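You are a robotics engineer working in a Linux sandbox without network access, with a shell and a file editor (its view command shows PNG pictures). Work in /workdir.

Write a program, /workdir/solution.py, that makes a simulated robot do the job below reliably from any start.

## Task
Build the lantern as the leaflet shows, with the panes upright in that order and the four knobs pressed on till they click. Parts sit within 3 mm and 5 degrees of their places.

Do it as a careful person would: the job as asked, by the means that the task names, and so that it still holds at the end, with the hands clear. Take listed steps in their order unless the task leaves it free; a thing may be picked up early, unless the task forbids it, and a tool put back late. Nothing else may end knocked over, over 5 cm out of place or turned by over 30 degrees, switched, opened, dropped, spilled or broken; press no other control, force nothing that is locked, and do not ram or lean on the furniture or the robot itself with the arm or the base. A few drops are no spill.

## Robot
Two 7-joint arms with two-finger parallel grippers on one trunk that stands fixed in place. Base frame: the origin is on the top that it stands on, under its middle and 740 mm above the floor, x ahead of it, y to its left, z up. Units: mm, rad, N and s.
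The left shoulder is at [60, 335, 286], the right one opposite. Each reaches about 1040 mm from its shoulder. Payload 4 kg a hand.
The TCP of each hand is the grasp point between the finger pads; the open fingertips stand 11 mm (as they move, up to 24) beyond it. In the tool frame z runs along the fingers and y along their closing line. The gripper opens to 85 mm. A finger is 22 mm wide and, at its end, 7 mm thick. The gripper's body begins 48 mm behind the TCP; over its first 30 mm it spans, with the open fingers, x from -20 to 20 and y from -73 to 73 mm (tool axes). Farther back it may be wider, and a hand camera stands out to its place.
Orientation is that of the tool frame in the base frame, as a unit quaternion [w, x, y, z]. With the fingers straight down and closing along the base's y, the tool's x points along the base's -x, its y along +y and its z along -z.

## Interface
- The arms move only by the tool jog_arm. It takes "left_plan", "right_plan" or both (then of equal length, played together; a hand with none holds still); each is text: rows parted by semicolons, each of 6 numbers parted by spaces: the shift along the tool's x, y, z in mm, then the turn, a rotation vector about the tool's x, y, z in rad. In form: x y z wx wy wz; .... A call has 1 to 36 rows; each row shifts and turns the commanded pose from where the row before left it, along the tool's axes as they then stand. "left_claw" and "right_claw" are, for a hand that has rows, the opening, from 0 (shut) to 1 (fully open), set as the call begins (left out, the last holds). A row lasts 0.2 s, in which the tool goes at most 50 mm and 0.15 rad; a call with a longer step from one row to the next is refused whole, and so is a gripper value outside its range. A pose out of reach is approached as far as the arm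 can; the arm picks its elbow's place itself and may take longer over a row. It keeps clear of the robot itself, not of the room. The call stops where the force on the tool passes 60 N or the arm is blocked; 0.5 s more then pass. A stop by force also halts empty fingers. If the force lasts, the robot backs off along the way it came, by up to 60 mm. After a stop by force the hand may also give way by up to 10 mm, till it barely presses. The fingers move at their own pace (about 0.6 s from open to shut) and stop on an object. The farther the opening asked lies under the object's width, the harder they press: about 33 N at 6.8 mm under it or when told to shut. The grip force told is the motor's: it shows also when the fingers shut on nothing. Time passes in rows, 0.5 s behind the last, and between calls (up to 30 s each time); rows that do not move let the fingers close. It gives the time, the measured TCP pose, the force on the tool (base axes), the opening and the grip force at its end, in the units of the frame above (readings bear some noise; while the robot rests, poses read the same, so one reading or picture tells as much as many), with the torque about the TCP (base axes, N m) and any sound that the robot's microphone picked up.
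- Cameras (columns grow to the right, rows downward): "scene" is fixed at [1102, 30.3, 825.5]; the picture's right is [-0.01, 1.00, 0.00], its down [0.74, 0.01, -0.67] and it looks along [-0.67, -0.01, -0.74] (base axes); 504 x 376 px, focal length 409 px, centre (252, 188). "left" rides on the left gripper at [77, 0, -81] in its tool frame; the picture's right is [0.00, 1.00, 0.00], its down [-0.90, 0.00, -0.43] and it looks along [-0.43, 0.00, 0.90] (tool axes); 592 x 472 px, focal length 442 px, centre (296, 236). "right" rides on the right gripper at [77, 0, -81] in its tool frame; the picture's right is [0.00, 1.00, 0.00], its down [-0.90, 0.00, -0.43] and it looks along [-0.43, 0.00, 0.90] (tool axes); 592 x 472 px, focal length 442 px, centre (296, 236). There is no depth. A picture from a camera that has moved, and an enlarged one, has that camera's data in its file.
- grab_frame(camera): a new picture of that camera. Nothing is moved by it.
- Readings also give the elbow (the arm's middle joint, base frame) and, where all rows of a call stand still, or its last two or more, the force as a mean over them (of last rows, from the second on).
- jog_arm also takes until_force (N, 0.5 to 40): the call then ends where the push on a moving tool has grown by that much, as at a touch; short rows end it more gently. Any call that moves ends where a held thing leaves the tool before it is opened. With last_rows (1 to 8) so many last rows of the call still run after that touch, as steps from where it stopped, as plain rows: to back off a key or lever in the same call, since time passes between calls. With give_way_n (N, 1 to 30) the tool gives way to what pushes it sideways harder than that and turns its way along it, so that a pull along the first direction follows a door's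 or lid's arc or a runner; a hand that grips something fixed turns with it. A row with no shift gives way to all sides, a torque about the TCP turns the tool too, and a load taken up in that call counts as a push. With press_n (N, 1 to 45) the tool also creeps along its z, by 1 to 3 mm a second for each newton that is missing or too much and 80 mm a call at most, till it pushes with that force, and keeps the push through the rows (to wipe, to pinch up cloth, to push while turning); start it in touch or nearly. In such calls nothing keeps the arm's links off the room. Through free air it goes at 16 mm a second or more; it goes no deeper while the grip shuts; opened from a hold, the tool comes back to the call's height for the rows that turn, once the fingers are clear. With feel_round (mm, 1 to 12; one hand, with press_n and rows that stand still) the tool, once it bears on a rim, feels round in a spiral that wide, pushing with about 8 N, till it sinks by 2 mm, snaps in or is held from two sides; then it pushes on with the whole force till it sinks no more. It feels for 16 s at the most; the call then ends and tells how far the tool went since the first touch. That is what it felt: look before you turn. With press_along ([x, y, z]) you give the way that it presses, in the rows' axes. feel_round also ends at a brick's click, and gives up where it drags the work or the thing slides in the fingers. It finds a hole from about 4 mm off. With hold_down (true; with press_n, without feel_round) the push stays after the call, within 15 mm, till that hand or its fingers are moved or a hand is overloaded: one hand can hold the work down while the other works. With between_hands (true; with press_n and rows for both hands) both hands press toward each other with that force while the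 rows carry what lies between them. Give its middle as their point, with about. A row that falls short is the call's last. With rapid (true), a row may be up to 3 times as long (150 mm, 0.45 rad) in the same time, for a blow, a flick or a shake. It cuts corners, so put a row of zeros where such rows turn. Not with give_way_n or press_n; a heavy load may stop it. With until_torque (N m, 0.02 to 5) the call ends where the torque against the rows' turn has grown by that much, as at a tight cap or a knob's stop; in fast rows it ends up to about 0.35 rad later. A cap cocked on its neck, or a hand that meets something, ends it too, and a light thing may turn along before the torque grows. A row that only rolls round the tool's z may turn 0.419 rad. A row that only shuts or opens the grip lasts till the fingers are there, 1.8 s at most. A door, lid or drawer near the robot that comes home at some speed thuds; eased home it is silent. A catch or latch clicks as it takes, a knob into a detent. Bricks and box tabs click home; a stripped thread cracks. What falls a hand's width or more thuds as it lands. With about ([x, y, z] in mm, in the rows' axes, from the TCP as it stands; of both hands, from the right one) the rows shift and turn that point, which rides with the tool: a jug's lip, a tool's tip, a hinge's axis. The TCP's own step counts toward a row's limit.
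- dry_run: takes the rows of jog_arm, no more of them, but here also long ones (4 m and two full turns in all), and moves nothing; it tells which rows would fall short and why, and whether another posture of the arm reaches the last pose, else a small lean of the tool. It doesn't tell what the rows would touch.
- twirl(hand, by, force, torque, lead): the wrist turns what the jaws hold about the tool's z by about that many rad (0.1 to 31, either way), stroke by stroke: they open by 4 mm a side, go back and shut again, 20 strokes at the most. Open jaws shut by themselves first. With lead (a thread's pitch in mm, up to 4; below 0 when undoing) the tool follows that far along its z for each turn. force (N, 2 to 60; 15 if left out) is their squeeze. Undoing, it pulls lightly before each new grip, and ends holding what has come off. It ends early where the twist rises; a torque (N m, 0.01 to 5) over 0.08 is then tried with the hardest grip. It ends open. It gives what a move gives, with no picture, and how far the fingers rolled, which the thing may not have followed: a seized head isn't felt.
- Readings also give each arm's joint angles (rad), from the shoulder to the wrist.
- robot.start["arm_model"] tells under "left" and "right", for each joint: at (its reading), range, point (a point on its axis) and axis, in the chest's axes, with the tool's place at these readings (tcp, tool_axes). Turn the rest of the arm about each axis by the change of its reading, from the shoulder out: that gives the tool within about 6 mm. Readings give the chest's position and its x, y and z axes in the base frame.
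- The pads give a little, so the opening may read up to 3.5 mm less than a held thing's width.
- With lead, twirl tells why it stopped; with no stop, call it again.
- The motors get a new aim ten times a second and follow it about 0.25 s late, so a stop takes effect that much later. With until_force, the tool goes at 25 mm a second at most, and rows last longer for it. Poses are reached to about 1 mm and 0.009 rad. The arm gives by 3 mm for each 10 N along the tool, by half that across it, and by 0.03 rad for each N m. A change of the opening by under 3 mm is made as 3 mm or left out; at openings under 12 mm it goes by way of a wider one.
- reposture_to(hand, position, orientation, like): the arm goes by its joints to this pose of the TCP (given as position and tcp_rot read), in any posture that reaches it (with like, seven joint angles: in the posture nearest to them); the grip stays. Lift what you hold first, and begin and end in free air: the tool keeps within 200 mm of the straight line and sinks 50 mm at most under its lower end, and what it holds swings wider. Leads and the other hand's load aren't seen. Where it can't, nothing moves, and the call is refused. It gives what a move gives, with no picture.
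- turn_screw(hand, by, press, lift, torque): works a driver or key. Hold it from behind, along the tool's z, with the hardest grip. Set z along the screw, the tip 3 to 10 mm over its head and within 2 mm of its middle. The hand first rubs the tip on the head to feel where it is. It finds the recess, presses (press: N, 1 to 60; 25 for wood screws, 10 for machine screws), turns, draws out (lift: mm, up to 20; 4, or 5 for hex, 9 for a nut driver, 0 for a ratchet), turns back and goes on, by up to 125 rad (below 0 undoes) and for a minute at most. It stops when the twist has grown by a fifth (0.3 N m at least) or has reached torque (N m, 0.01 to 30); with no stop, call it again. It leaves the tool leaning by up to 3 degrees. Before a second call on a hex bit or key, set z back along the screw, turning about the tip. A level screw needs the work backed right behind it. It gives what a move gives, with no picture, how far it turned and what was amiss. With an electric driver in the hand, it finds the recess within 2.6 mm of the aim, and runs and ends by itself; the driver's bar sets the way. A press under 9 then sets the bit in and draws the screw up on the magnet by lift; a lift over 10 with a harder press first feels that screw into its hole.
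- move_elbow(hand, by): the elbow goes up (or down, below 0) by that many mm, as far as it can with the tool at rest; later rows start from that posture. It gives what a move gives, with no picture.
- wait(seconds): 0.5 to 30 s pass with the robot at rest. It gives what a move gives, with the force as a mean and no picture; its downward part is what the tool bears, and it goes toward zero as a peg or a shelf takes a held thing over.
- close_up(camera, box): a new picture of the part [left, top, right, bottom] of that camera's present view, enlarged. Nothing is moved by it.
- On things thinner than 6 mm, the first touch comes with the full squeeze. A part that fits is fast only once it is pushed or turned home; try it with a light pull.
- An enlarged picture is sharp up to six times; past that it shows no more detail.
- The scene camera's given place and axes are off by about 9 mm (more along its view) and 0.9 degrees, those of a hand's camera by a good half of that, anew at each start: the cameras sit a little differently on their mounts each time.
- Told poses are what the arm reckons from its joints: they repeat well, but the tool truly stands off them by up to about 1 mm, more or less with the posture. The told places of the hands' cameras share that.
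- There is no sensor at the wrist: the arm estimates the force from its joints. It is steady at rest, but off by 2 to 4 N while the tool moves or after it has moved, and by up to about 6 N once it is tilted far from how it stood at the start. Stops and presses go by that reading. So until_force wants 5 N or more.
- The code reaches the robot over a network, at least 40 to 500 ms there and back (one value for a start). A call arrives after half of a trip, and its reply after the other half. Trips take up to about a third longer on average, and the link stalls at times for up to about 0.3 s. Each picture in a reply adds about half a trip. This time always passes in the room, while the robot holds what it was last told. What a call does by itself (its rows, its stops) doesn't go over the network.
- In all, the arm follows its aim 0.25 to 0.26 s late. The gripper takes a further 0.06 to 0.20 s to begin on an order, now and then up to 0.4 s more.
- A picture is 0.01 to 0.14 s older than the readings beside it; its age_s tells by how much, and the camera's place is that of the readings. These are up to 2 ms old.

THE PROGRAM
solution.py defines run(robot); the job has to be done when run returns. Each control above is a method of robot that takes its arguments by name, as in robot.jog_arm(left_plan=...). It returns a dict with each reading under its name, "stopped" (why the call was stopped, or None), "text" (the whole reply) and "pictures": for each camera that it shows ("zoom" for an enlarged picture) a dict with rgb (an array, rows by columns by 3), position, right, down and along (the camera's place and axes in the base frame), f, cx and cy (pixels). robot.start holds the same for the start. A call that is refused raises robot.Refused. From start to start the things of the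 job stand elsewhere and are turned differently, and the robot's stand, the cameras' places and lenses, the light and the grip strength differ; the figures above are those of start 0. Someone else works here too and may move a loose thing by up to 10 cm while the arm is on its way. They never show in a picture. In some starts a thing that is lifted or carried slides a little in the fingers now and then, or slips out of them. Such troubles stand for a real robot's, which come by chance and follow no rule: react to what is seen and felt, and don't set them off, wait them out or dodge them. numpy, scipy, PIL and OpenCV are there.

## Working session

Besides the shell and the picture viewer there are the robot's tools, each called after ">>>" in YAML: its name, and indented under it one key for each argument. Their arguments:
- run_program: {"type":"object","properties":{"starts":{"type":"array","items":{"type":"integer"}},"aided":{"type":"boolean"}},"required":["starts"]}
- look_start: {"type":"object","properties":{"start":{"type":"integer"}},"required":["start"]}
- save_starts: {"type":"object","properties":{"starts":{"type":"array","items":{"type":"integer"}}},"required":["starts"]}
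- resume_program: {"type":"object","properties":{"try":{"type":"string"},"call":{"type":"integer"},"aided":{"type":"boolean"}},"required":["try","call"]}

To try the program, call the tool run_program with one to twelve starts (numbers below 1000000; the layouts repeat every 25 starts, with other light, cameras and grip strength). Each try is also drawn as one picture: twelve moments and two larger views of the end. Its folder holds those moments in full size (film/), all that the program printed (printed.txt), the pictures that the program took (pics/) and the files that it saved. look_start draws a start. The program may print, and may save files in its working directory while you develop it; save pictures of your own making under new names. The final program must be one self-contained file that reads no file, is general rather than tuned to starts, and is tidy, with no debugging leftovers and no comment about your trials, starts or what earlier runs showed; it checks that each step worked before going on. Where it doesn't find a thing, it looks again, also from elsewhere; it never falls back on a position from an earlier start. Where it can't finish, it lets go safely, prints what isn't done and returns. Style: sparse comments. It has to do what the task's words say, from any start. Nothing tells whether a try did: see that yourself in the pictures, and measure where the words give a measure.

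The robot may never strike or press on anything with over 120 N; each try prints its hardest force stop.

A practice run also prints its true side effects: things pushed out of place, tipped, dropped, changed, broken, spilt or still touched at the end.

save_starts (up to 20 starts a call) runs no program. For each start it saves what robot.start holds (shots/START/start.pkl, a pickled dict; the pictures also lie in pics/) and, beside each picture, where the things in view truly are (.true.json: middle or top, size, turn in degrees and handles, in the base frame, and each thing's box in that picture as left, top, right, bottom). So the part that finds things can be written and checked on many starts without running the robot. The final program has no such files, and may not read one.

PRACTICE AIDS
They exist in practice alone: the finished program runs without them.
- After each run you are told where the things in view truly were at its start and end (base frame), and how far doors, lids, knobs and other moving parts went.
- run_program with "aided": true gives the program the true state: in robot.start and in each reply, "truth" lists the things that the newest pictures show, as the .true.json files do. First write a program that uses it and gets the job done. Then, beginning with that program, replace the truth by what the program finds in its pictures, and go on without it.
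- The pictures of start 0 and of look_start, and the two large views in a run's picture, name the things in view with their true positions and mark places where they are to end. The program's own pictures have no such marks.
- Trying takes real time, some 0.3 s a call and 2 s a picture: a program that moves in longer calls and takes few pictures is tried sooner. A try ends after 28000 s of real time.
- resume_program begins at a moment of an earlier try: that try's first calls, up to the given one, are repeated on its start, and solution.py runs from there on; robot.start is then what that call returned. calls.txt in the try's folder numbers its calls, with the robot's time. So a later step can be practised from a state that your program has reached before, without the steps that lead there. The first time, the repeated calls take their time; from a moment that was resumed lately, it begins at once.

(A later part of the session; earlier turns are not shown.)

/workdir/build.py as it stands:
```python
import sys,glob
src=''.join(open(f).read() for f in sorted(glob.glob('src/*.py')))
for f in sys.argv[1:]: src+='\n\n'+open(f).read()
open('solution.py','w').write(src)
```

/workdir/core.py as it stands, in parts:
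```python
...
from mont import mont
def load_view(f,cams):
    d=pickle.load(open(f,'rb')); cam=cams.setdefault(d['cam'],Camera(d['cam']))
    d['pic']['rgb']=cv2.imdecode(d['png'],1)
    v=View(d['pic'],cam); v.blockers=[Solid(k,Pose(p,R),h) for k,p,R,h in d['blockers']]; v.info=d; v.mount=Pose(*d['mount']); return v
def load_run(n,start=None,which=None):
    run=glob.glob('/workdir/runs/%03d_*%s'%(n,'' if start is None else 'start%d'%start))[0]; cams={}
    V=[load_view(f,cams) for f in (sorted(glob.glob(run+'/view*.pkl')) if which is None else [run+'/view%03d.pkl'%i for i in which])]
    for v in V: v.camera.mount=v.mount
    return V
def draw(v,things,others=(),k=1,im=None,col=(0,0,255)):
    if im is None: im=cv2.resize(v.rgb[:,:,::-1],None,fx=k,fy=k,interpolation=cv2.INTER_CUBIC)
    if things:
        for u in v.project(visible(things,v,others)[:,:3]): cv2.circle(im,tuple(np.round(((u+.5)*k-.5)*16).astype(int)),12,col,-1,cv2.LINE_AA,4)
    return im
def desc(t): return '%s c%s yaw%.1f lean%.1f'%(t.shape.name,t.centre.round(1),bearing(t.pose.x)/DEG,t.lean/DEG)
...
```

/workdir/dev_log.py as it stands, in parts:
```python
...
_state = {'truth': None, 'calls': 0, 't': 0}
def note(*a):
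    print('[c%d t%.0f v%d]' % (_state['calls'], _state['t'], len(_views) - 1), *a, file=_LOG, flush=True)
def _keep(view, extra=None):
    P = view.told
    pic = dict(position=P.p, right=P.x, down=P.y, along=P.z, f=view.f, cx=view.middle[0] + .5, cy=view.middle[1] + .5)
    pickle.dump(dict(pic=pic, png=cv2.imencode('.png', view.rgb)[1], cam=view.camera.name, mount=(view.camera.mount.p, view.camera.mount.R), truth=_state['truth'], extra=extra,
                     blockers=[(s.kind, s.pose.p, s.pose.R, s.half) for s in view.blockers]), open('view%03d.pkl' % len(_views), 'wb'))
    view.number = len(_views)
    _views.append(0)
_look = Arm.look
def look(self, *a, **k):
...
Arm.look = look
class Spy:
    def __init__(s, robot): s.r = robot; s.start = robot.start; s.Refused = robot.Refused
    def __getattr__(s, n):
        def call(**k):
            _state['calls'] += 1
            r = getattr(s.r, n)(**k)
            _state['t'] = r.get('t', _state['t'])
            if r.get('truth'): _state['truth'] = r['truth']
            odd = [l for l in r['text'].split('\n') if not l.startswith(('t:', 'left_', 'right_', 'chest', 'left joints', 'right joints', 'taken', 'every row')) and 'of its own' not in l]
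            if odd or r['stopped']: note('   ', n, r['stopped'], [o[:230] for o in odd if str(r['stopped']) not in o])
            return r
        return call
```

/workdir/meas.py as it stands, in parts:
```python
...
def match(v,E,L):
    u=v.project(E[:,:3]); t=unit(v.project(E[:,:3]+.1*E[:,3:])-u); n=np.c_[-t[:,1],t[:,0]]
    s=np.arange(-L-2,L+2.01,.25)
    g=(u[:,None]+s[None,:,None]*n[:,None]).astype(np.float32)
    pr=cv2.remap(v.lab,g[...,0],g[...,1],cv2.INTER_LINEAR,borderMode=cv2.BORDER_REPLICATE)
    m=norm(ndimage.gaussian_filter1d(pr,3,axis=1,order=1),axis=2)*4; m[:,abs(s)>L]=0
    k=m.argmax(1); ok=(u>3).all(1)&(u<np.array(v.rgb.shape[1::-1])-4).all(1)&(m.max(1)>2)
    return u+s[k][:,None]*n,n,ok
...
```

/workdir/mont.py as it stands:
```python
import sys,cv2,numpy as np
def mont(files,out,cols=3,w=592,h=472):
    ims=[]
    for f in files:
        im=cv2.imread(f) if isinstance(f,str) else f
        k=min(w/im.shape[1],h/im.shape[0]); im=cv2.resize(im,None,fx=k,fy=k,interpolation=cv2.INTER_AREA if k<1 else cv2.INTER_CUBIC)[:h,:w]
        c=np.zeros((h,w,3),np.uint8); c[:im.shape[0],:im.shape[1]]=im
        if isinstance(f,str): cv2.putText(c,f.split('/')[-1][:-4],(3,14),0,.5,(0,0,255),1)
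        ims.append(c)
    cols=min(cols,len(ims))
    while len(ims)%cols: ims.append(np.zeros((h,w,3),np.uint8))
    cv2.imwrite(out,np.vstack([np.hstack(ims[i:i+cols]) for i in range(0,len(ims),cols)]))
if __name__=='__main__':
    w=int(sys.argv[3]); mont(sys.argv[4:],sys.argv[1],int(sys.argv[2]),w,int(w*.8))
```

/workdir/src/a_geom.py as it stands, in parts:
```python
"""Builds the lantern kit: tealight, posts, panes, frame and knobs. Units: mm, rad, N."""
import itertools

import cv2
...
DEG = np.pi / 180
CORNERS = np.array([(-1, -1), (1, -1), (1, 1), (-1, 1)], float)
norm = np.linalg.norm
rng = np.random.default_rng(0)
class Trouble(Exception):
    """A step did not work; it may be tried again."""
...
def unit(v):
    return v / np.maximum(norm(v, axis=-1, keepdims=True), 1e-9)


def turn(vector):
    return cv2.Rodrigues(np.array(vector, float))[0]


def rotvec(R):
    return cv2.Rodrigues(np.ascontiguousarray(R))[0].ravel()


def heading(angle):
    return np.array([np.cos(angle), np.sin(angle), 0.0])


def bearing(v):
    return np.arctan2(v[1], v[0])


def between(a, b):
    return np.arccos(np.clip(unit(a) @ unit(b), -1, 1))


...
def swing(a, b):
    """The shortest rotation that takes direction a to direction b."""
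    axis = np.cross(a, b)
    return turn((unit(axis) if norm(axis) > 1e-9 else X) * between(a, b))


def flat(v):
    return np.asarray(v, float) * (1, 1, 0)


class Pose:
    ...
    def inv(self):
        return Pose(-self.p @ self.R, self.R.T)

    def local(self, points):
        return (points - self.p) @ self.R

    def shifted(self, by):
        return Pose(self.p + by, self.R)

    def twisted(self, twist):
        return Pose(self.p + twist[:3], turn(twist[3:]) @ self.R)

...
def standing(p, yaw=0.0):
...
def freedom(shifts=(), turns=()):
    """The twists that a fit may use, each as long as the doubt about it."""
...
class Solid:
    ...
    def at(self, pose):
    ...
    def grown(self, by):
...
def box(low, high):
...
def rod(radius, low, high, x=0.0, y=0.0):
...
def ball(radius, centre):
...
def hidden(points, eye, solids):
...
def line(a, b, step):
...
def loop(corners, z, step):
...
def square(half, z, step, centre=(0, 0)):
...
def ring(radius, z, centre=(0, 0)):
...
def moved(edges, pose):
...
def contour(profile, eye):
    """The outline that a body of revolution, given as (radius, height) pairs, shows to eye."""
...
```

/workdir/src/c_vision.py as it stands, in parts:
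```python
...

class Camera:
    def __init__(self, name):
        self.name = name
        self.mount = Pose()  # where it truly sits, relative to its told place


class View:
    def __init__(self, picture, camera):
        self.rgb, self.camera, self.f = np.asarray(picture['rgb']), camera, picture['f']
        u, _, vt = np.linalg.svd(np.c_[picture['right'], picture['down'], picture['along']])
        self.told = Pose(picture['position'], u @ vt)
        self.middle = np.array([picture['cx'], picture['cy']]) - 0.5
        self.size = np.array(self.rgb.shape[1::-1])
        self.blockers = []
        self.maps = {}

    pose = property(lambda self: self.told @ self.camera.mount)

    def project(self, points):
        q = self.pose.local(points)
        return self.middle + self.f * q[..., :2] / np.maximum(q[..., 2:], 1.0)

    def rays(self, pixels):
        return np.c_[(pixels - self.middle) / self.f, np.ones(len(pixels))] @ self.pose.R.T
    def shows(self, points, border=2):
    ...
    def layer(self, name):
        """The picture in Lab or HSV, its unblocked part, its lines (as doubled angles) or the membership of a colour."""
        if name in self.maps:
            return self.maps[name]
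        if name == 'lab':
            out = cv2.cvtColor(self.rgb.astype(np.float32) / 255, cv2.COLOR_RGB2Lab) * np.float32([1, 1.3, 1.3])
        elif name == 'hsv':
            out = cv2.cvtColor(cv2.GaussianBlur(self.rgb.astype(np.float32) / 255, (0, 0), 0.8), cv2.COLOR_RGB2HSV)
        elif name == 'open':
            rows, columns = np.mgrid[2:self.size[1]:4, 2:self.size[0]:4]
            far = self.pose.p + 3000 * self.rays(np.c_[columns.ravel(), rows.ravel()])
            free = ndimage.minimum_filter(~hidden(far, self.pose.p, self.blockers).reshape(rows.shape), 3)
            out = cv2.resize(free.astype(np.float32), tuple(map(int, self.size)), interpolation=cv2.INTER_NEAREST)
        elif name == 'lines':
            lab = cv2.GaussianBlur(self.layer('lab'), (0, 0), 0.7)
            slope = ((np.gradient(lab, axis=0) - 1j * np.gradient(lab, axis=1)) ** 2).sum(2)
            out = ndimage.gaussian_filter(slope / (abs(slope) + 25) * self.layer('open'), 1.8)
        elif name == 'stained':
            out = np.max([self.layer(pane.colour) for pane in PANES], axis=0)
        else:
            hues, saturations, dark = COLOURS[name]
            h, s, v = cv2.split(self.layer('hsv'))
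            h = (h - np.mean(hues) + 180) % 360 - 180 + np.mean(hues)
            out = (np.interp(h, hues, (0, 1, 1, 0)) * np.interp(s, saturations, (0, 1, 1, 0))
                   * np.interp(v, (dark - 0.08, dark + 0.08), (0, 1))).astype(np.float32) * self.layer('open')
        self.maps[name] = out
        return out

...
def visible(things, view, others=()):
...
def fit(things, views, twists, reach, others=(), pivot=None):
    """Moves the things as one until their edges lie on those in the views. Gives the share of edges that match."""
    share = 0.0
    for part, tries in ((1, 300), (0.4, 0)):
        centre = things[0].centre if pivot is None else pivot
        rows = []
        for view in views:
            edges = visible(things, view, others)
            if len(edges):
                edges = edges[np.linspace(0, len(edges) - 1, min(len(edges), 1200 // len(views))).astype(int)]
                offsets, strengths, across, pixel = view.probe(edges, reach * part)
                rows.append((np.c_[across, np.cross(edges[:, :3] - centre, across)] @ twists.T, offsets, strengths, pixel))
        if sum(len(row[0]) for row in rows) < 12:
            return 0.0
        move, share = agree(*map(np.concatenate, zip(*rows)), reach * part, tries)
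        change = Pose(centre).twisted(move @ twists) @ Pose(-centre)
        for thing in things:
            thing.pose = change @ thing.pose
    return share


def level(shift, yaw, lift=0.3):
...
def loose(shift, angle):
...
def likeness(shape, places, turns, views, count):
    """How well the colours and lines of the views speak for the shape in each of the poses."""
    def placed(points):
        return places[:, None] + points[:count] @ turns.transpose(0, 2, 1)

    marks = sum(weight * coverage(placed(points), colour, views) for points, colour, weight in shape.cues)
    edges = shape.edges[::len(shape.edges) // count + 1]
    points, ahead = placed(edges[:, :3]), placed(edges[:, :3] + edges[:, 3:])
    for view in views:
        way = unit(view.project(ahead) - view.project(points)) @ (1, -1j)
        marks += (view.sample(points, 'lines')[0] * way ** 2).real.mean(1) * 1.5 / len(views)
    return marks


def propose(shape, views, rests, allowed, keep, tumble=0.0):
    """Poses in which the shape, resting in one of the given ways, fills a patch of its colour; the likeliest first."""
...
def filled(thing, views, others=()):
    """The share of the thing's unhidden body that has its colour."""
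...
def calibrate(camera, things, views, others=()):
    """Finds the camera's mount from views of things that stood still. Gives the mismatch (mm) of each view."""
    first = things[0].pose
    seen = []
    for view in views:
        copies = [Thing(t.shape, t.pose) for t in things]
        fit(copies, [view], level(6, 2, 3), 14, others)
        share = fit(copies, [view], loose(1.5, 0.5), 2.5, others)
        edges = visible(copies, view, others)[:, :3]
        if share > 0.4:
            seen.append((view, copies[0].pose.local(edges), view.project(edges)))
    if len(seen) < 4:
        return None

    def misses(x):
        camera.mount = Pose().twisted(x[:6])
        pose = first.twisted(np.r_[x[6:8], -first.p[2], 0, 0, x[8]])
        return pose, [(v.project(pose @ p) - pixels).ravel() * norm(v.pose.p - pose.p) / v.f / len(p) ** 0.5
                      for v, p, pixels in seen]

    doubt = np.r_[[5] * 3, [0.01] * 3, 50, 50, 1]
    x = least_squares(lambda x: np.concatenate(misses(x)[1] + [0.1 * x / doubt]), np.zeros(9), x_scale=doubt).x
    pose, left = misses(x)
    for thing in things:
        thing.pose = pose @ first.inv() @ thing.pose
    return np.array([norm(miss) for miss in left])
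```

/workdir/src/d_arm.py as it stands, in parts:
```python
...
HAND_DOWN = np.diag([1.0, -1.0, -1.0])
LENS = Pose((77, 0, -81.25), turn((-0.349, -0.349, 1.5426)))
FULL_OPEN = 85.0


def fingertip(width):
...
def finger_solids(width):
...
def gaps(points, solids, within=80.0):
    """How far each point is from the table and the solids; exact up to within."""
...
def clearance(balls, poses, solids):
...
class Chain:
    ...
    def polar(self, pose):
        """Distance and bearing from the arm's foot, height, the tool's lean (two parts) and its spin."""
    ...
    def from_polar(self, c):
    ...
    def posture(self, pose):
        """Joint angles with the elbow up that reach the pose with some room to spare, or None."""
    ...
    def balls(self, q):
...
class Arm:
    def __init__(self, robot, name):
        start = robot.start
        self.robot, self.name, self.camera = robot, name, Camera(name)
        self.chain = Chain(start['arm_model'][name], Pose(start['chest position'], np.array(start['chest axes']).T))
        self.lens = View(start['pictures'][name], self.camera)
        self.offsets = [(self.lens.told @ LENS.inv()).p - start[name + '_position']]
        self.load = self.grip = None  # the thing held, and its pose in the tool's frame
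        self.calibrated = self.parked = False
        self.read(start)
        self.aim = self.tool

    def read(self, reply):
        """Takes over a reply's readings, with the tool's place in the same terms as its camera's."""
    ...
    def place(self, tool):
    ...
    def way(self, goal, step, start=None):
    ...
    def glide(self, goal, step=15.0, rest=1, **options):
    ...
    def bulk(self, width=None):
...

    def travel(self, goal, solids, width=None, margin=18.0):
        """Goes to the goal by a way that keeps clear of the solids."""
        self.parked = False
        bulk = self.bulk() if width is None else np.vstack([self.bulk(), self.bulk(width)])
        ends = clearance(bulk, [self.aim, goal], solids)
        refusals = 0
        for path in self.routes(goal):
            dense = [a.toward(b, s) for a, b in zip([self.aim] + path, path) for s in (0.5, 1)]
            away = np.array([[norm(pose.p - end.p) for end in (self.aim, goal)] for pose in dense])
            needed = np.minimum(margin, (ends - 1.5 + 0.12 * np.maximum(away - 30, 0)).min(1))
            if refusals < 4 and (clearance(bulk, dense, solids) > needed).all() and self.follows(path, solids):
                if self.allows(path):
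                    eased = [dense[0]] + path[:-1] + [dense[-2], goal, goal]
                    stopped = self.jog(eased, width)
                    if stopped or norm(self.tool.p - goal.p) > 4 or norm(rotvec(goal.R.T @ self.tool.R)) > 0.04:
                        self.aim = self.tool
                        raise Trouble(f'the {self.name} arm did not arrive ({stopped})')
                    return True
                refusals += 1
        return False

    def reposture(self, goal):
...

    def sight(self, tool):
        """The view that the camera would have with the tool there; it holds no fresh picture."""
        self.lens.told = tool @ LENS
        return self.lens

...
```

```bash
cd /workdir && cat > src/b_shapes.py <<'E'


# ---------------------------------------------------------------- the kit

class Shape:
    """What a thing is made of: solids, sharp edges, turned surfaces, and points that have or lack its colour."""

    def __init__(self, name, colour, solids, edges, lathes=(), halo=(7, 7, 7), cues=None):
        self.name, self.colour, self.solids, self.lathes = name, colour, solids, lathes
        self.edges = np.vstack(edges)
        cube = np.array(list(itertools.product((-1, 1), repeat=3)))
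        self.corners = np.vstack([s.pose @ (cube * s.half) for s in solids])
        low, high = self.corners.min(0), self.corners.max(0)
        self.centre, self.radius = (low + high) / 2, norm(high - low) / 2
        if cues is None:
            cloud = rng.uniform(low - halo, high + halo, (20000, 3))
            gap = np.min([s.distance(cloud) for s in solids], axis=0) / max(halo)
            cues = {(colour, 1): cloud[gap < 0][:150], (colour, -1): cloud[(gap > 0.5) & (gap < 1)][:150]}
        self.cues, self.inside = cues, cues[colour, 1]

    def outline(self, eye):
        return np.vstack([self.edges] + [contour(profile, eye) for profile in self.lathes])


class Thing:
    def __init__(self, shape, pose):
        self.shape, self.pose = shape, pose

    centre = property(lambda self: self.pose @ self.shape.centre)
    corners = property(lambda self: self.pose @ self.shape.corners)
    solids = property(lambda self: [s.at(self.pose) for s in self.shape.solids])
    lean = property(lambda self: between(self.pose.z, Z))


def solids_of(things):
    return [s for thing in things for s in thing.solids]


def copies(things, change=Pose()):
    return [Thing(t.shape, change @ t.pose) for t in things]


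def displace(things, change):
    for thing in things:
        thing.pose = change @ thing.pose


def assembly(name, colour, things):
    keys = sorted({key for t in things for key in t.shape.cues})
    cues = {key: rng.permutation(np.vstack([t.pose @ t.shape.cues[key] for t in things if key in t.shape.cues]))
            for key in keys}
    edges = [moved(t.shape.edges[::4 if k else 1], t.pose) for k, t in enumerate(things)]
    return Shape(name, colour, solids_of(things), edges, cues=cues)


def pane(name, colour):
    rim = CORNERS * (37.5, 1.5)
    return Shape(name, colour, [box((-37.5, -1.5, 0), (37.5, 1.5, 99))],
                 [loop(rim, z, 4) for z in (0, 99)] + [line((*c, 0), (*c, 99), 4) for c in rim]
                 + [line((x, -1.2, z), (x, 1.2, z), 0.4) for x in (-37.5, 37.5) for z in (0, 99)], halo=(12, 0, 12))


PITCH, DECK, TENON, BODY, PIN, FRAME_THICK, RECESS = 42.0, 20.0, 12.0, 100.0, 118.0, 10.0, 4.0

BASE = Shape('base', 'brown', [box((-56, -56, 0), (56, 56, DECK - 0.6))],
             [square(55.7, DECK, 6), square(56, 0, 12), ring(19.4, DECK - 0.5)]
             + [square(5.4, DECK - 0.6, 1.5, c * PITCH) for c in CORNERS], halo=(14, 14, 0))

SECTION = np.array([(-8, -8), (8, -8), (8, -2.15), (4, -2.15), (4, 2.15), (8, 2.15), (8, 8),
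                    (2.15, 8), (2.15, 4), (-2.15, 4), (-2.15, 8), (-8, 8)]).clip(-7.92, 7.92)
POST = Shape('post', 'tan',
             [box((-7.92, -7.92, 0), (x, y, BODY)) for x, y in ((7.92, -2.15), (4, 4), (-2.15, 7.92))]
             + [box((2.15, 2.15, 0), (7.92, 7.92, BODY)), box((-5, -5, -TENON), (5, 5, 0)), rod(3.5, BODY, PIN - 1.2)],
             [loop(SECTION, 0, 1.5), loop(SECTION, BODY, 1), square(5, -TENON, 1), ring(2.3, PIN)]
             + [line((*c, 0), (*c, BODY), 5) for c in SECTION if abs(c).max() > 7],
             [[(3.5, BODY), (3.5, PIN - 1.2), (2.3, PIN)]])

FRAME = Shape('frame', 'brown',
              [box((-56, 32, 0), (56, 56, FRAME_THICK)).at(standing((0, 0, 0), k * 90 * DEG)) for k in range(4)],
              [square(half, z, step) for half in (56, 32) for z, step in ((0, 8), (FRAME_THICK, 4))]
              + [ring(4.1, FRAME_THICK, c * PITCH) for c in CORNERS], halo=(12, 12, 0))

TEALIGHT = Shape('tealight', 'white', [rod(18.5, 0, 16), rod(2, 16, 33)], [ring(18.5, 0), ring(18.5, 16)],
                 [[(18.5, 0), (18.5, 16)], [(2.5, 19), (4.2, 23), (3.3, 29), (0.3, 35)]])

KNOB = Shape('knob', 'gold', [rod(8.5, 0, 9.5), ball(9.3, (0, 0, 12.7))], [ring(8.5, 0), ring(8.5, 9.5)],
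             [[(8.5, 0), (8.5, 9.5)], [(7.5, 10), (10, 13), (7.7, 19), (0.1, 22)]], halo=(5, 5, 5))

# In the leaflet's order, anticlockwise from above.
PANES = [pane('blossom pane', 'pink'), pane('sun pane', 'yellow'), pane('leaf pane', 'green'), pane('snowflake pane', 'blue')]

HOLES = [Pose((x, 75, 16)) for x in (-78, -26, 26, 78)]
POST_BOARD = Shape('post board', 'board', [box((-110, -120, 0), (110, 120, 16))],
                   [loop(CORNERS * (110, 120), z, 5) for z in (0, 16)], halo=(20, 20, 0))
POST_RACK = assembly('post rack', 'tan', [Thing(POST_BOARD, Pose())] + [Thing(POST, hole) for hole in HOLES])

SLOTS = [Pose((-75, y, 9)) for y in (-87, -29, 29, 87)]
PANE_BOARD = Shape('pane board', 'board', [box((-120, -120, 0), (120, 120, 9))]
                   + [box((-30, 2 * s, 0), (30, 8 * s, 16)).at(slot) for slot in SLOTS for s in (-1, 1)],
                   [square(120, z, 5) for z in (0, 9)], halo=(20, 20, 0))
PANE_RACK = assembly('pane rack', 'stained', [Thing(PANE_BOARD, Pose())] + [Thing(pane('pane', 'stained'), s) for s in SLOTS])

LEAFLET = Shape('leaflet', 'paper', [box((-210, 0, -3), (210, 297, 0))],
                [loop(CORNERS * (210, 148.5) + (0, 148.5), 0, 10)], halo=(30, 30, 0))
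LEAFLET_REST = Pose((0, 0, 2), turn(X * 62 * DEG))

# Where the parts belong, in the base's frame.
QUARTERS = [standing((0, 0, 0), k * 90 * DEG) for k in range(4)]
POST_SEATS = [q @ Pose((-PITCH, -PITCH, DECK)) for q in QUARTERS]
PANE_SEATS = [q @ Pose((0, -PITCH, DECK)) for q in QUARTERS]
KNOB_SEATS = [seat.shifted(Z * (BODY + FRAME_THICK)) for seat in POST_SEATS]
FRAME_SEAT = Pose(Z * (DECK + BODY))
TEALIGHT_SEAT = Pose(Z * (DECK - RECESS))
E
python3 - <<'E'
s=open('src/c_vision.py').read()
a=s.index('class Camera:'); b=s.index('class View:')
s=s[:a]+'''class Camera:
    def __init__(self, robot, name):
        self.robot, self.name = robot, name
        self.mount = Pose()  # where it truly sits, relative to its told place
        self.sight = View(robot.start['pictures'][name], self)

    def shoot(self, points=None, border=12.0):
        """A picture, enlarged to the points and a border (mm) round them if any are given."""
        sight = self.sight
        if points is not None:
            pixels = sight.project(points)
            pad = border * sight.f / norm(points.mean(0) - sight.pose.p)
            low, high = (pixels.min(0) - pad).clip(0, sight.size), (pixels.max(0) + pad).clip(0, sight.size)
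            zoom = min(5.0, *(sight.size / np.maximum(high - low, 1)))
            if zoom > 1.15:
                half = sight.size / zoom / 2
                middle = np.clip((low + high) / 2, half, sight.size - half)
                reply = self.robot.close_up(camera=self.name, box=[int(v) for v in np.r_[middle - half, middle + half]])
                return View(reply['pictures']['zoom'], self)
        return View(self.robot.grab_frame(camera=self.name)['pictures'][self.name], self)


'''+s[b:]
s=s.replace("""        elif name == 'stained':""","""        elif name == 'board':
            out = self.layer('open') - self.layer('mat')
        elif name == 'stained':""")
s=s.replace("for pane in PANES], axis=0)","for shape in PANES], axis=0)").replace("self.layer(pane.colour)","self.layer(shape.colour)")
s=s.replace("for points, colour, weight in shape.cues)","for (colour, weight), points in shape.cues.items())")
s=s.replace("""    def project(self, points):""","""    def without(self, solids):
        view = copy.copy(self)
        view.blockers, view.maps = self.blockers + solids, {}
        return view

    def project(self, points):""")
s=s.replace("""        change = Pose(centre).twisted(move @ twists) @ Pose(-centre)
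        for thing in things:
            thing.pose = change @ thing.pose
""","""        displace(things, Pose(centre).twisted(move @ twists) @ Pose(-centre))
""")
s=s.replace("""        copies = [Thing(t.shape, t.pose) for t in things]
        fit(copies, [view], level(6, 2, 3), 14, others)
        share = fit(copies, [view], loose(1.5, 0.5), 2.5, others)
        edges = visible(copies, view, others)[:, :3]
        if share > 0.4:
            seen.append((view, copies[0].pose.local(edges), view.project(edges)))""","""        trial = copies(things)
        fit(trial, [view], level(6, 2, 4), 14, others)
        fit(trial, [view], loose(2, 0.5), 4, others)
        share = fit(trial, [view], loose(1, 0.5), 2, others)
        edges = visible(trial, view, others)[:, :3]
        if share > 0.4:
            seen.append((view, trial[0].pose.local(edges), view.project(edges)))""")
s=s.replace("""    for thing in things:
        thing.pose = pose @ first.inv() @ thing.pose
""","""    displace(things, pose @ first.inv())
""")
s+='''

def align(view, things, shift, angle, others=()):
    """Corrects the place of the view's camera so that it sees the things where they are known to be."""
    eye, trial = view.pose, copies(things)
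    reach = 2.5 * angle * DEG * norm(eye.p - things[0].centre)
    share = fit(trial, [view], freedom(turns=eye.R.T * angle * DEG), reach, others, eye.p)
    if shift:
        share = fit(trial, [view], loose(shift, shift / 20), 2 * shift, others)
    if share > 0.3:
        view.camera.mount = view.told.inv() @ things[0].pose @ trial[0].pose.inv() @ eye
    return share > 0.3
'''
open('src/c_vision.py','w').write(s)

s=open('src/a_geom.py').read()
s=s.replace("import itertools\n","import copy\nimport itertools\n")
open('src/a_geom.py','w').write(s)

s=open('src/d_arm.py').read()
s=s.replace("Camera(name)","Camera(robot, name)")
s=s.replace("""        self.lens = View(start['pictures'][name], self.camera)
        self.offsets = [(self.lens.told @""","""        self.offsets = [(self.camera.sight.told @""")
a=s.index('    def sight(self, tool):')
s=s[:a]+'''    def solids(self):
        links = [ball(radius, centre) for *centre, radius in self.chain.balls(self.joints)]
        return [s.at(self.tool) for s in finger_solids(self.width) + PALM] + links

    def sight(self, tool):
        """The view that the camera would have with the tool there; it holds no fresh picture."""
        self.camera.sight.told = tool @ LENS
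        return self.camera.sight

    def look(self, points=None, border=12.0):
        self.sight(self.tool)
        view = self.camera.shoot(points, border)
        self.place(view.told @ LENS.inv())
        self.offsets.append(self.tool.p - self.told)
        view.blockers = [s.at(self.tool).grown(0 if self.calibrated else 6) for s in finger_solids(self.width)]
        return view
'''
s=s.replace("FULL_OPEN = 85.0\n","FULL_OPEN = 85.0\nPALM = [rod(46, -330, -72), box((40, -16, -122), (102, 16, -72)), box((30, -48, -170), (72, 48, -140))]\n")
open('src/d_arm.py','w').write(s)

s=open('core.py').read()
s=s.replace("def load_view(f,cams):","""class Cam0(Camera):
    def __init__(s,name): s.name=name; s.mount=Pose()
def load_view(f,cams):""").replace("Camera(d['cam'])","Cam0(d['cam'])")
open('core.py','w').write(s)
E
cat > src/e_bench.py <<'E'


# ---------------------------------------------------------------- finding things

def rests(shape):
    """The ways in which a loose part may lie on the mat or on a board."""
    turns = [turn(X * lean * DEG) for lean in ((0,) if shape is FRAME else (0, 0, 45, 90, 90, 140))]
    return [Pose(Z * (floor - (shape.outline(X * 300)[:, :3] @ R[2]).min()), R) for R in turns for floor in (0, 9, 16)]


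def look_alikes(shape):
    """The poses, in its own frame, for which a part is easily mistaken."""
    if shape is POST:
        turns = [q.R @ turn(X * flip) for q in QUARTERS for flip in (0, np.pi)]
    elif shape is KNOB:
        turns = [swing(Z, np.array(axis)) for axis in itertools.product((0, 1, -1), repeat=3) if any(axis)]
    else:
        turns = [np.eye(3)] + [turn(X * np.pi)] * (shape is TEALIGHT)
    core = Z * shape.inside[:, 2].mean()
    return [Pose(core - R @ core, R) for R in turns]


def likeliest(guesses, views, others):
    """Fits each guess to the views. Gives the best one and the share of its edges that match."""
    results = [(0.0, 0.0, None)]
    for guess in guesses:
        size = guess.shape.radius
        if size > 100 or guess.shape is BASE:
            fit([guess], views, level(5, 2), 12, others)
            share = fit([guess], views, level(1.5, 1), 3, others)
        else:
            fit([guess], views, loose(2, 250 / size), 5, others)
            share = fit([guess], views, loose(0.7, 100 / size), 2, others)
        results.append((share + 0.5 * filled(guess, views, others), share, guess))
    _, share, best = max(results, key=lambda result: result[0])
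    return best, share


class Bench:
    """What is known of the table, and the looking that keeps it true."""

    def __init__(self, robot):
        self.arms = [Arm(robot, 'right'), Arm(robot, 'left')]
        self.arm = self.arms[0]
        self.scene = Camera(robot, 'scene')
        self.things, self.built, self.boards = [], [], []
        self.unknown = 280.0  # how high things may stand that have not been found yet

    def trunk(self):
        return [rod(47, 0, 340, *arm.chain.foot[:2]) for arm in self.arms] + [rod(52, 0, 700)]

    def others(self, *things):
        return solids_of([t for t in self.things if t not in things])

    def obstacles(self, *things):
        idle = [s for arm in self.arms if arm is not self.arm for s in arm.solids()]
        roof = [box((0, -700, -1), (1200, 700, self.unknown))]
        return self.others(self.arm.load, *things) + self.trunk() + idle + roof

    def overview(self, points=None, border=15.0):
        view = self.scene.shoot(points, border)
        view.blockers = [s for arm in self.arms for s in arm.solids()]
        return view

    def home(self, arm):
        return arm.chain.from_polar([330, 0.5 * np.sign(arm.chain.foot[1]), 420, 0, 0, 0])

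    def unfold(self):
        for arm in self.arms:
            high = arm.chain.polar(arm.tool)
            high[0], high[2] = min(high[0], 520), 400
            arm.glide(arm.aim.shifted(Z * 30), 30, 0)
            arm.glide(arm.chain.from_polar(high), 40, 0)
        for arm in self.arms[::-1]:
            arm.reposture(self.home(arm))

    def go(self, goal, width=None, margin=25.0):
        if not self.arm.travel(goal, self.obstacles(), width, margin):
            raise Trouble(f'the {self.arm.name} arm found no free way')

    def use(self, arm):
        if arm is not self.arm:
            self.go(self.home(self.arm))
            self.arm = arm
        if not arm.calibrated:
            self.calibrate()

    def vantage(self, point, distance, spin=0, lean=0, aside=0.0):
        """The tool's pose from which its camera sees the point, a little aside of the picture's middle."""
        R = turn(Z * bearing(point - self.arm.chain.foot)) @ turn(Y * lean * DEG) @ turn(Z * spin * DEG) @ HAND_DOWN
        return Pose(point - R @ (LENS @ (distance * unit(np.array([aside, -0.12, 1])))), R)

    def can_stand(self, tool):
        arm = self.arm
        return clearance(arm.bulk(FULL_OPEN), [tool], self.obstacles())[0] > 25 and arm.chain.posture(tool) is not None

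    def view_from(self, tools, points=None, border=25.0):
        """A picture from the first of the tool's poses that the arm can take, in a list; else an empty list."""
        for tool in itertools.islice(filter(self.can_stand, tools), 5):
            if self.arm.travel(tool, self.obstacles(), None if self.arm.load else FULL_OPEN):
                return [self.arm.look(points, border)]
        return []

    def views_of(self, thing, count, border=25.0):
        """Pictures of the thing from different sides, with as little as possible in the way."""
        arm, views, centre = self.arm, [], thing.centre
        points = thing.pose @ thing.shape.inside[:30]
        near = [s for s in self.others(thing) + self.trunk() if s.distance(centre[None])[0] < 150]
        distance = 130 + 1.7 * (thing.shape.radius + border)
        choices = []
        for farther, *angles in itertools.product((1, 1.25, 1.6), (0, -50, 50, -100, 100, 180), (0, -20, 20, -40), (0, -0.36, 0.36)):
            tool = self.vantage(centre, distance * farther, *angles)
            sight = arm.sight(tool)
            covered = hidden(points, sight.pose.p, near + [s.at(tool) for s in finger_solids(FULL_OPEN)]).mean()
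            choices.append((3 * farther + 6 * covered - 6 * sight.shows(thing.corners, 15).mean(), tool))

        def cost(choice):
            own, tool = choice
            alike = sum(max(0, 1 - between(tool @ LENS.p - centre, v.pose.p - centre) / (38 * DEG)) for v in views)
            return own + 6 * alike + norm(rotvec(tool.R @ arm.aim.R.T)) + 0.5 * between(tool.z, -Z) + norm(tool.p - arm.aim.p) / 1000

        for _ in range(count):
            views += self.view_from([tool for _, tool in sorted(choices, key=cost)], thing.corners, border)
        return views

    def vacant(self, points, *things):
        """Whether a thing not yet accounted for could have its middle at these points."""
        loose_things = self.others(*things, *self.boards) + self.trunk()
        return (gaps(points + Z * 0.1, loose_things, 5) > 1) & (points[:, 0] > -60) & (norm(points[:, :2], axis=1) < 1100)

    def inspect(self, thing, ways=None, border=25.0):
        """Looks closely where the thing is thought to be and settles its pose. Tells whether it is there."""
        shape, core = thing.shape, thing.pose @ thing.shape.inside.mean(0)
        self.views = views = self.views_of(thing, 3 if shape is KNOB else 2, border)
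        guesses = copies([thing]) + propose(shape, views, ways or rests(shape), keep=2, tumble=0 if ways else 1.5, allowed=lambda p: (
            norm(p - core, axis=1) < border + 0.5 * shape.radius) & self.vacant(p, thing))
        others = self.others(thing)
        best, share = likeliest(guesses, views, others)
        if best:
            best, share = likeliest([Thing(shape, best.pose @ change) for change in look_alikes(shape)], views, others)
        if share < (0.35 if self.arm.calibrated else 0.25) or filled(best, views, others) < 0.35:
            return False
        thing.pose = best.pose
        return True

    def glances(self, near):
        """Fresh pictures, first round the given places and then of the whole table."""
        for point in near:
            yield self.views_of(Thing(KNOB, Pose(flat(point) + Z * 16)), 2, 160)
        yield [self.overview()]
        for reach, angle in ((200, 0), (200, 70), (450, 55), (450, 25), (450, -5), (750, 5), (750, 25), (750, 45)):
            point = self.arm.chain.foot + reach * heading(-angle * DEG * np.sign(self.arm.chain.foot[1]))
            yield self.view_from(self.vantage(point, far, 0, lean) for far in (480, 580) for lean in (0, -20, -40))

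    def sightings(self, shape, views, keep, ways=None):
        known = [s.grown(2) for s in self.others(*self.boards) + self.trunk()]
        return propose(shape, [v.without(known) for v in views], ways or rests(shape), self.vacant, keep)

    def find(self, shape, views=(), near=(), ways=None):
        """Finds a thing of this shape that is not accounted for yet."""
        for pictures in itertools.chain([list(views)], self.glances(near)):
            for thing in self.sightings(shape, pictures, 2, ways):
                if self.inspect(thing, ways, 40):
                    self.things.append(thing)
                    return thing
        raise Trouble(f'no {shape.name} was found')

    def calibrate(self):
        """Measures the hand camera's mount on the lantern."""
        arm, base = self.arm, self.built[0]
        corners = np.vstack([t.corners for t in self.built])
        middle, close = flat(base.centre) + Z * corners[:, 2].mean(), 235 + corners[:, 2].max()
        views = []
        for spin, aside, farther in ((0, -0.36, 120), (0, 0.36, 120), (110, 0, 0), (40, -0.2, 0), (-40, 0.2, 0), (-110, 0, 0)):
            views += self.view_from((self.vantage(middle, close + farther + more, spin, 0, aside) for more in (0, 50, 100, 150)), corners)
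        for _ in range(2):
            misses = calibrate(arm.camera, self.built, views, self.others(*self.built))
        if misses is None or len(misses) < 5 or misses.max() > 0.9:
            arm.camera.mount = Pose()
            raise Trouble(f'the {arm.name} camera could not be measured')
        arm.calibrated = True

    def add_rack(self, shape, picture):
        rack = self.find(shape, [picture], ways=[Pose()])
        rack.shape = POST_BOARD if shape is POST_RACK else PANE_BOARD
        self.boards.append(rack)
        return rack.pose

    def survey(self):
        self.things, self.built, self.boards, self.unknown = [], [], [], 280.0
        picture = self.overview()
        base = self.find(BASE, [picture], ways=[Pose()])
        self.built.append(base)
        align(picture, [base], 0, 1.2)
        views = [picture] + self.views
        guesses = [t for t in self.sightings(LEAFLET, views, 8, [LEAFLET_REST]) if flat(base.centre - t.centre) @ t.pose.z > 0]
        leaflet, share = likeliest(guesses, views, [])
        if share < 0.25:
            raise Trouble('no leaflet was found')
        self.things.append(leaflet)
        self.unknown = 125.0
        self.calibrate()
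        fit([leaflet], self.views, level(4, 1), 10)
        align(picture, [base], 0, 0.4)

        pose = self.add_rack(PANE_RACK, picture)
        orders = [[Thing(shape, pose @ slot) for shape, slot in zip(PANES, slots)] for slots in itertools.permutations(SLOTS)]
        self.things += max(orders, key=lambda panes: sum(filled(t, self.views) for t in panes))
        self.things += self.sightings(FRAME, self.views + [picture], 1)
        pose = self.add_rack(POST_RACK, picture)
        self.things += [Thing(POST, pose @ hole) for hole in HOLES]
        align(picture, self.things, 4, 0.2)
        self.things += self.sightings(TEALIGHT, self.views + [picture], 1)
        self.things += self.sightings(KNOB, self.views, 4)
        self.unknown = 0.0
E
python3 - <<'E'
s=open('dev_log.py').read()
a=s.index('_look = Arm.look'); b=s.index('class Spy')
s=s[:a]+'''def desc(t): return 'None' if t is None else '%s c%s yaw%.1f lean%.1f/%.0f'%(t.shape.name,t.centre.round(1),bearing(t.pose.x)/DEG,t.lean/DEG,bearing(t.pose.z)/DEG)
def hook(owner, name, after):
    f = owner[name] if isinstance(owner, dict) else getattr(owner, name)
    def g(*a, **k):
        r = f(*a, **k); after(r, *a, **k); return r
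    owner.__setitem__(name, g) if isinstance(owner, dict) else setattr(owner, name, g)
def _world():
    b = _state['bench']
    return dict(things=[(t.shape.name, t.pose.p, t.pose.R, t in b.built, t is b.arm.load) for t in b.things], tool=(b.arm.tool.p, b.arm.tool.R), width=b.arm.width, call=_state['calls'])
hook(Bench, '__init__', lambda r, b, *a: _state.update(bench=b))
hook(Arm, 'look', lambda v, *a, **k: _keep(v, _world()))
hook(Bench, 'overview', lambda v, *a, **k: _keep(v, _world()))
hook(globals(), 'likeliest', lambda r, g, v, o: note('  likeliest', len(g), desc(r[0]), round(r[1], 2), r[0] and round(filled(r[0], v, o), 2)))
hook(globals(), 'calibrate', lambda r, c, t, *a: note('  calibrate', r, c.mount.p, rotvec(c.mount.R) / DEG, desc(t[0])))
hook(globals(), 'align', lambda r, v, *a: r or note('  align failed'))
hook(Bench, 'inspect', lambda r, b, t, *a, **k: note('inspect', r, desc(t)))
hook(Bench, 'sightings', lambda r, *a, **k: note('sightings', [desc(t) for t in r[:4]]))
hook(Arm, 'travel', lambda r, a, g, *x, **k: r or note('  no way to', a.chain.polar(g)))
hook(Trouble, '__init__', lambda r, e, *a: note('TROUBLE', *a))
'''+s[b:]
open('dev_log.py','w').write(s)
E
cat > dev_data.py <<'E'
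def run(robot):
    t0 = time.time()
    b = Bench(Spy(robot))
    b.unfold(); b.survey()
    note('surveyed', time.time() - t0, time.process_time())
    for shape in (TEALIGHT, KNOB):
        for t in [t for t in b.things if t.shape is shape]: b.inspect(t)
    b.inspect([t for t in b.things if t.shape is POST][-1])
    b.inspect([t for t in b.things if t.shape is PANES[0]][0])
    b.inspect([t for t in b.things if t.shape is FRAME][0])
    note('done', time.time() - t0, time.process_time())
E
sed -i 's/self.calibrated = self.parked = False/self.calibrated = False/; /self.parked = False/d; s/width=None, margin=18.0/width=None, margin=25.0/' src/d_arm.py
python3 build.py dev_log.py dev_data.py && python3 -c "
import ast;ast.parse(open('solution.py').read())" && python3 -c "from core import *; print(len(POST.edges),len(POST_RACK.edges),POST_RACK.radius,[r.p[2] for r in rests(KNOB)][::3])"
```

```text
335 704 175.8094422947755 [np.float64(0.0), np.float64(0.0), np.float64(6.004992059678297), np.float64(9.9926618105081), np.float64(9.9926618105081), np.float64(19.459515180144756)]
```

>>> run_program:
  starts: [24]
  aided: true

```text
start 24: the program ran to its end; ended at 185 s after 105 calls; force stops 0; side effects: none; picture: runs/013_start24/film.png
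truly, at the start (base frame, mm): lantern base middle [485.0, -166.0, 10.0], turned 7.0 degrees; battery tealight middle [343.0, -306.0, 34.0], turned 13.0 degrees; lantern post middle [172.0, -135.0, 69.0], turned 0.0 degrees; lantern post middle [224.0, -135.0, 69.0], turned 0.0 degrees; lantern post middle [276.0, -135.0, 69.0], turned 0.0 degrees; lantern post middle [328.0, -135.0, 69.0], turned 0.0 degrees; blossom pane middle [701.0, -185.0, 59.0], turned 8.0 degrees; sun pane middle [717.0, -300.0, 59.0], turned 8.0 degrees; leaf pane middle [692.0, -128.0, 59.0], turned 8.0 degrees; snowflake pane middle [709.0, -242.0, 59.0], turned 8.0 degrees; lantern frame middle [866.0, -177.0, 14.0], turned -73.0 degrees; lantern knob middle [81.0, -204.0, 11.0], turned -31.0 degrees; lantern knob middle [163.0, -266.0, 27.0], turned -22.0 degrees; lantern knob middle [257.0, -341.0, 11.0], turned -158.0 degrees; lantern knob middle [178.0, -388.0, 9.0], turned -26.0 degrees; lantern leaflet middle [500.0, 50.0, 133.0], turned 0.0 degrees
truly, at the end (base frame, mm): lantern base middle [485.0, -166.0, 10.0], turned 7.0 degrees; battery tealight middle [343.0, -306.0, 34.0], turned 13.0 degrees; lantern post middle [172.0, -135.0, 69.0], turned 0.0 degrees; lantern post middle [224.0, -135.0, 69.0], turned 0.0 degrees; lantern post middle [276.0, -135.0, 69.0], turned 0.0 degrees; lantern post middle [328.0, -135.0, 69.0], turned 0.0 degrees; blossom pane middle [701.0, -185.0, 59.0], turned 8.0 degrees; sun pane middle [717.0, -300.0, 59.0], turned 8.0 degrees; leaf pane middle [692.0, -128.0, 59.0], turned 8.0 degrees; snowflake pane middle [709.0, -242.0, 59.0], turned 8.0 degrees; lantern frame middle [866.0, -177.0, 14.0], turned -73.0 degrees; lantern knob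 middle [81.0, -204.0, 11.0], turned -31.0 degrees; lantern knob middle [163.0, -266.0, 27.0], turned -22.0 degrees; lantern knob middle [257.0, -341.0, 11.0], turned -158.0 degrees; lantern knob middle [178.0, -388.0, 9.0], turned -26.0 degrees; lantern pane board middle [779.0, -202.0, 13.0], turned 8.0 degrees
```

```bash
cd /workdir && cat runs/013_start24/log.txt | cut -c1-260 && cat >> core.py <<'E'
SHAPES={s.name:s for s in [BASE,POST,FRAME,TEALIGHT,KNOB,POST_BOARD,PANE_BOARD,POST_RACK,PANE_RACK,LEAFLET]+PANES}
def world(v):
    out=[]
    for n,p,R,built,held in v.info['extra']['things']:
        t=Thing(SHAPES[n],Pose(p,R)); t.built=built; t.held=held; out.append(t)
    return out
E
cat > show.py <<'E'
# show.py run start cols width views... (view[:worldview]; 'n-' = no overlay)
from core import *
n,s,cols,w=map(int,sys.argv[1:5]); ims=[]
for a in sys.argv[5:]:
    i=int(a.rstrip('-').split(':')[0]); v=load_run(n,s,[i])[0]
    j=int(a.split(':')[1]) if ':' in a else i
    u=load_run(n,s,[j])[0]
    if u.camera.name==v.camera.name: v.camera.mount=u.mount
    im=draw(v,[] if a.endswith('-') else world(u),k=max(1,w/v.size[0])); cv2.putText(im,a,(3,16),0,.6,(255,0,255),2); ims.append(im)
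mont(ims,'v/a.png',cols,w,int(w*.8))
E
python3 show.py 13 24 6 320 $(for i in $(seq 9 32); do echo -n "$i- "; done)
```

```text
[c7 t21 v0] sightings ['base c[ 476.2 -167.7    9.7] yaw96.8 lean0.0/0', 'base c[ 862.1 -174.5    9.7] yaw108.2 lean0.0/0']
[c13 t30 v2]   likeliest 3 base c[ 489.1 -170.5   10.7] yaw7.5 lean0.0/0 0.53 0.97
[c13 t30 v2]   likeliest 1 base c[ 489.2 -170.6   11.1] yaw7.5 lean0.0/0 0.53 0.97
[c13 t30 v2] inspect True base c[ 489.2 -170.6   11.1] yaw7.5 lean0.0/0
[c13 t30 v2] sightings ['leaflet c[507.7  22.3 132.4] yaw0.7 lean62.0/-89', 'leaflet c[526.4 -28.  132.4] yaw21.6 lean62.0/-68', 'leaflet c[566.9 -21.9 132.4] yaw23.0 lean62.0/-67', 'leaflet c[412.3  21.7 132.4] yaw-0.0 lean62.0/-90']
[c13 t30 v2]   likeliest 6 leaflet c[504.2  23.  132.6] yaw0.9 lean62.0/-89 0.5 0.68
[c31 t58 v8]   calibrate [0.1  0.07 0.29 0.27 0.18 0.28] [0.19 1.69 2.71] [-0.38 -0.28  0.51] base c[ 484.9 -166.7    9.7] yaw7.0 lean0.0/0
[c31 t58 v8]   calibrate [0.09 0.07 0.29 0.27 0.18 0.28] [0.19 1.68 2.71] [-0.38 -0.28  0.51] base c[ 484.9 -166.7    9.7] yaw7.0 lean0.0/0
[c31 t58 v8] sightings ['pane rack c[ 781.6 -203.2   54. ] yaw7.7 lean0.0/0', 'pane rack c[ 626.1 -176.8   54. ] yaw-168.9 lean0.0/0']
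[c37 t68 v10]   likeliest 3 pane rack c[ 778.7 -203.2   52.4] yaw8.1 lean0.0/0 0.62 0.56
[c37 t68 v10]   likeliest 1 pane rack c[ 778.9 -203.2   52.2] yaw8.1 lean0.0/0 0.62 0.55
[c37 t68 v10] inspect True pane rack c[ 778.9 -203.2   52.2] yaw8.1 lean0.0/0
[c37 t68 v10] sightings ['frame c[ 864.7 -178.6   14. ] yaw107.1 lean0.0/0']
[c37 t68 v10] sightings ['post rack c[ 252.4 -219.4   66.4] yaw0.3 lean0.0/0', 'post rack c[ 701.4 -538.5   66.4] yaw-0.8 lean0.0/0']
[c40 t77 v11]   no way to [ 91.18  -2.62 312.12  -0.     0.7    0.  ]
[c40 t77 v11]   no way to [179.95   2.47 297.06  -0.65   0.26   1.19]
[c44 t87 v12]   likeliest 3 post rack c[ 249.5 -213.2   66.8] yaw-0.0 lean0.0/0 0.67 0.95
[c44 t87 v12]   likeliest 1 post rack c[ 249.5 -213.2   66.9] yaw-0.0 lean0.0/0 0.67 0.95
[c44 t87 v12] inspect True post rack c[ 249.5 -213.2   66.9] yaw-0.0 lean0.0/0
[c44 t87 v12] sightings ['tealight c[ 343.2 -309.9   32.5] yaw73.4 lean0.0/0']
[c44 t87 v12] sightings ['knob c[ 257.1 -343.7   20. ] yaw49.8 lean0.0/0', 'knob c[ 163.2 -269.4   27. ] yaw21.8 lean0.0/0', 'knob c[  75.2 -206.8   27. ] yaw-174.8 lean0.0/0', 'knob c[ 177.8 -389.    11. ] yaw-28.6 lean140.0/-119']
[c44 t87 v12] surveyed 92.07073879241943 18.894424105
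[c50 t100 v14]   likeliest 3 tealight c[ 342.8 -306.8   33.5] yaw-2.5 lean1.1/14 0.72 0.81
[c50 t100 v14]   likeliest 2 tealight c[ 342.6 -306.9   16.6] yaw-2.5 lean179.2/-118 0.76 0.79
[c50 t100 v14] inspect True tealight c[ 342.6 -306.9   16.6] yaw-2.5 lean179.2/-118
[c59 t111 v17]   likeliest 3 knob c[ 255.4 -343.3   16.2] yaw50.0 lean2.1/134 0.45 0.8
[c59 t111 v17]   likeliest 26 knob c[ 256.4 -342.8   13.9] yaw50.0 lean0.4/-2 0.56 0.83
[c59 t111 v17] inspect True knob c[ 256.4 -342.8   13.9] yaw50.0 lean0.4/-2
[c68 t124 v20]   likeliest 3 knob c[ 163.2 -267.1   27.9] yaw21.8 lean1.1/-151 0.78 0.88
[c68 t124 v20]   likeliest 26 knob c[ 163.2 -267.1   27.9] yaw21.8 lean1.1/-151 0.78 0.88
[c68 t124 v20] inspect True knob c[ 163.2 -267.1   27.9] yaw21.8 lean1.1/-151
[c78 t143 v23]   likeliest 3 knob c[  81.5 -204.8   11.1] yaw50.7 lean151.6/-4 0.68 0.79
[c78 t143 v23]   likeliest 26 knob c[  81.5 -204.8   11.1] yaw50.7 lean151.6/-4 0.68 0.79
[c78 t143 v23] inspect True knob c[  81.5 -204.8   11.1] yaw50.7 lean151.6/-4
[c87 t157 v26]   likeliest 3 knob c[ 177.2 -390.7   12. ] yaw-33.6 lean123.2/-127 0.42 0.76
[c87 t157 v26]   likeliest 26 knob c[ 179.1 -388.1   10.3] yaw-26.1 lean81.3/64 0.73 0.83
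[c87 t157 v26] inspect True knob c[ 179.1 -388.1   10.3] yaw-26.1 lean81.3/64
[c93 t168 v28]   likeliest 3 post c[ 327.9 -135.9   67.9] yaw-0.6 lean0.4/-5 0.79 0.78
[c93 t168 v28]   likeliest 8 post c[ 327.9 -135.9   67.9] yaw-0.6 lean0.4/-5 0.79 0.78
[c93 t168 v28] inspect True post c[ 327.9 -135.9   67.9] yaw-0.6 lean0.4/-5
[c99 t178 v30]   likeliest 3 blossom pane c[ 700.2 -185.8   57.6] yaw-172.0 lean1.5/-77 0.87 0.76
[c99 t178 v30]   likeliest 1 blossom pane c[ 700.2 -185.8   57.6] yaw-172.0 lean1.5/-77 0.87 0.76
[c99 t178 v30] inspect True blossom pane c[ 700.2 -185.8   57.6] yaw-172.0 lean1.5/-77
[c105 t185 v32]   likeliest 3 frame c[ 865.7 -178.4   12.8] yaw16.6 lean0.2/15 0.85 0.96
[c105 t185 v32]   likeliest 1 frame c[ 865.7 -178.4   12.8] yaw16.6 lean0.2/14 0.85 0.96
[c105 t185 v32] inspect True frame c[ 865.7 -178.4   12.8] yaw16.6 lean0.2/14
[c105 t185 v32] done 192.79551553726196 40.543274396
```

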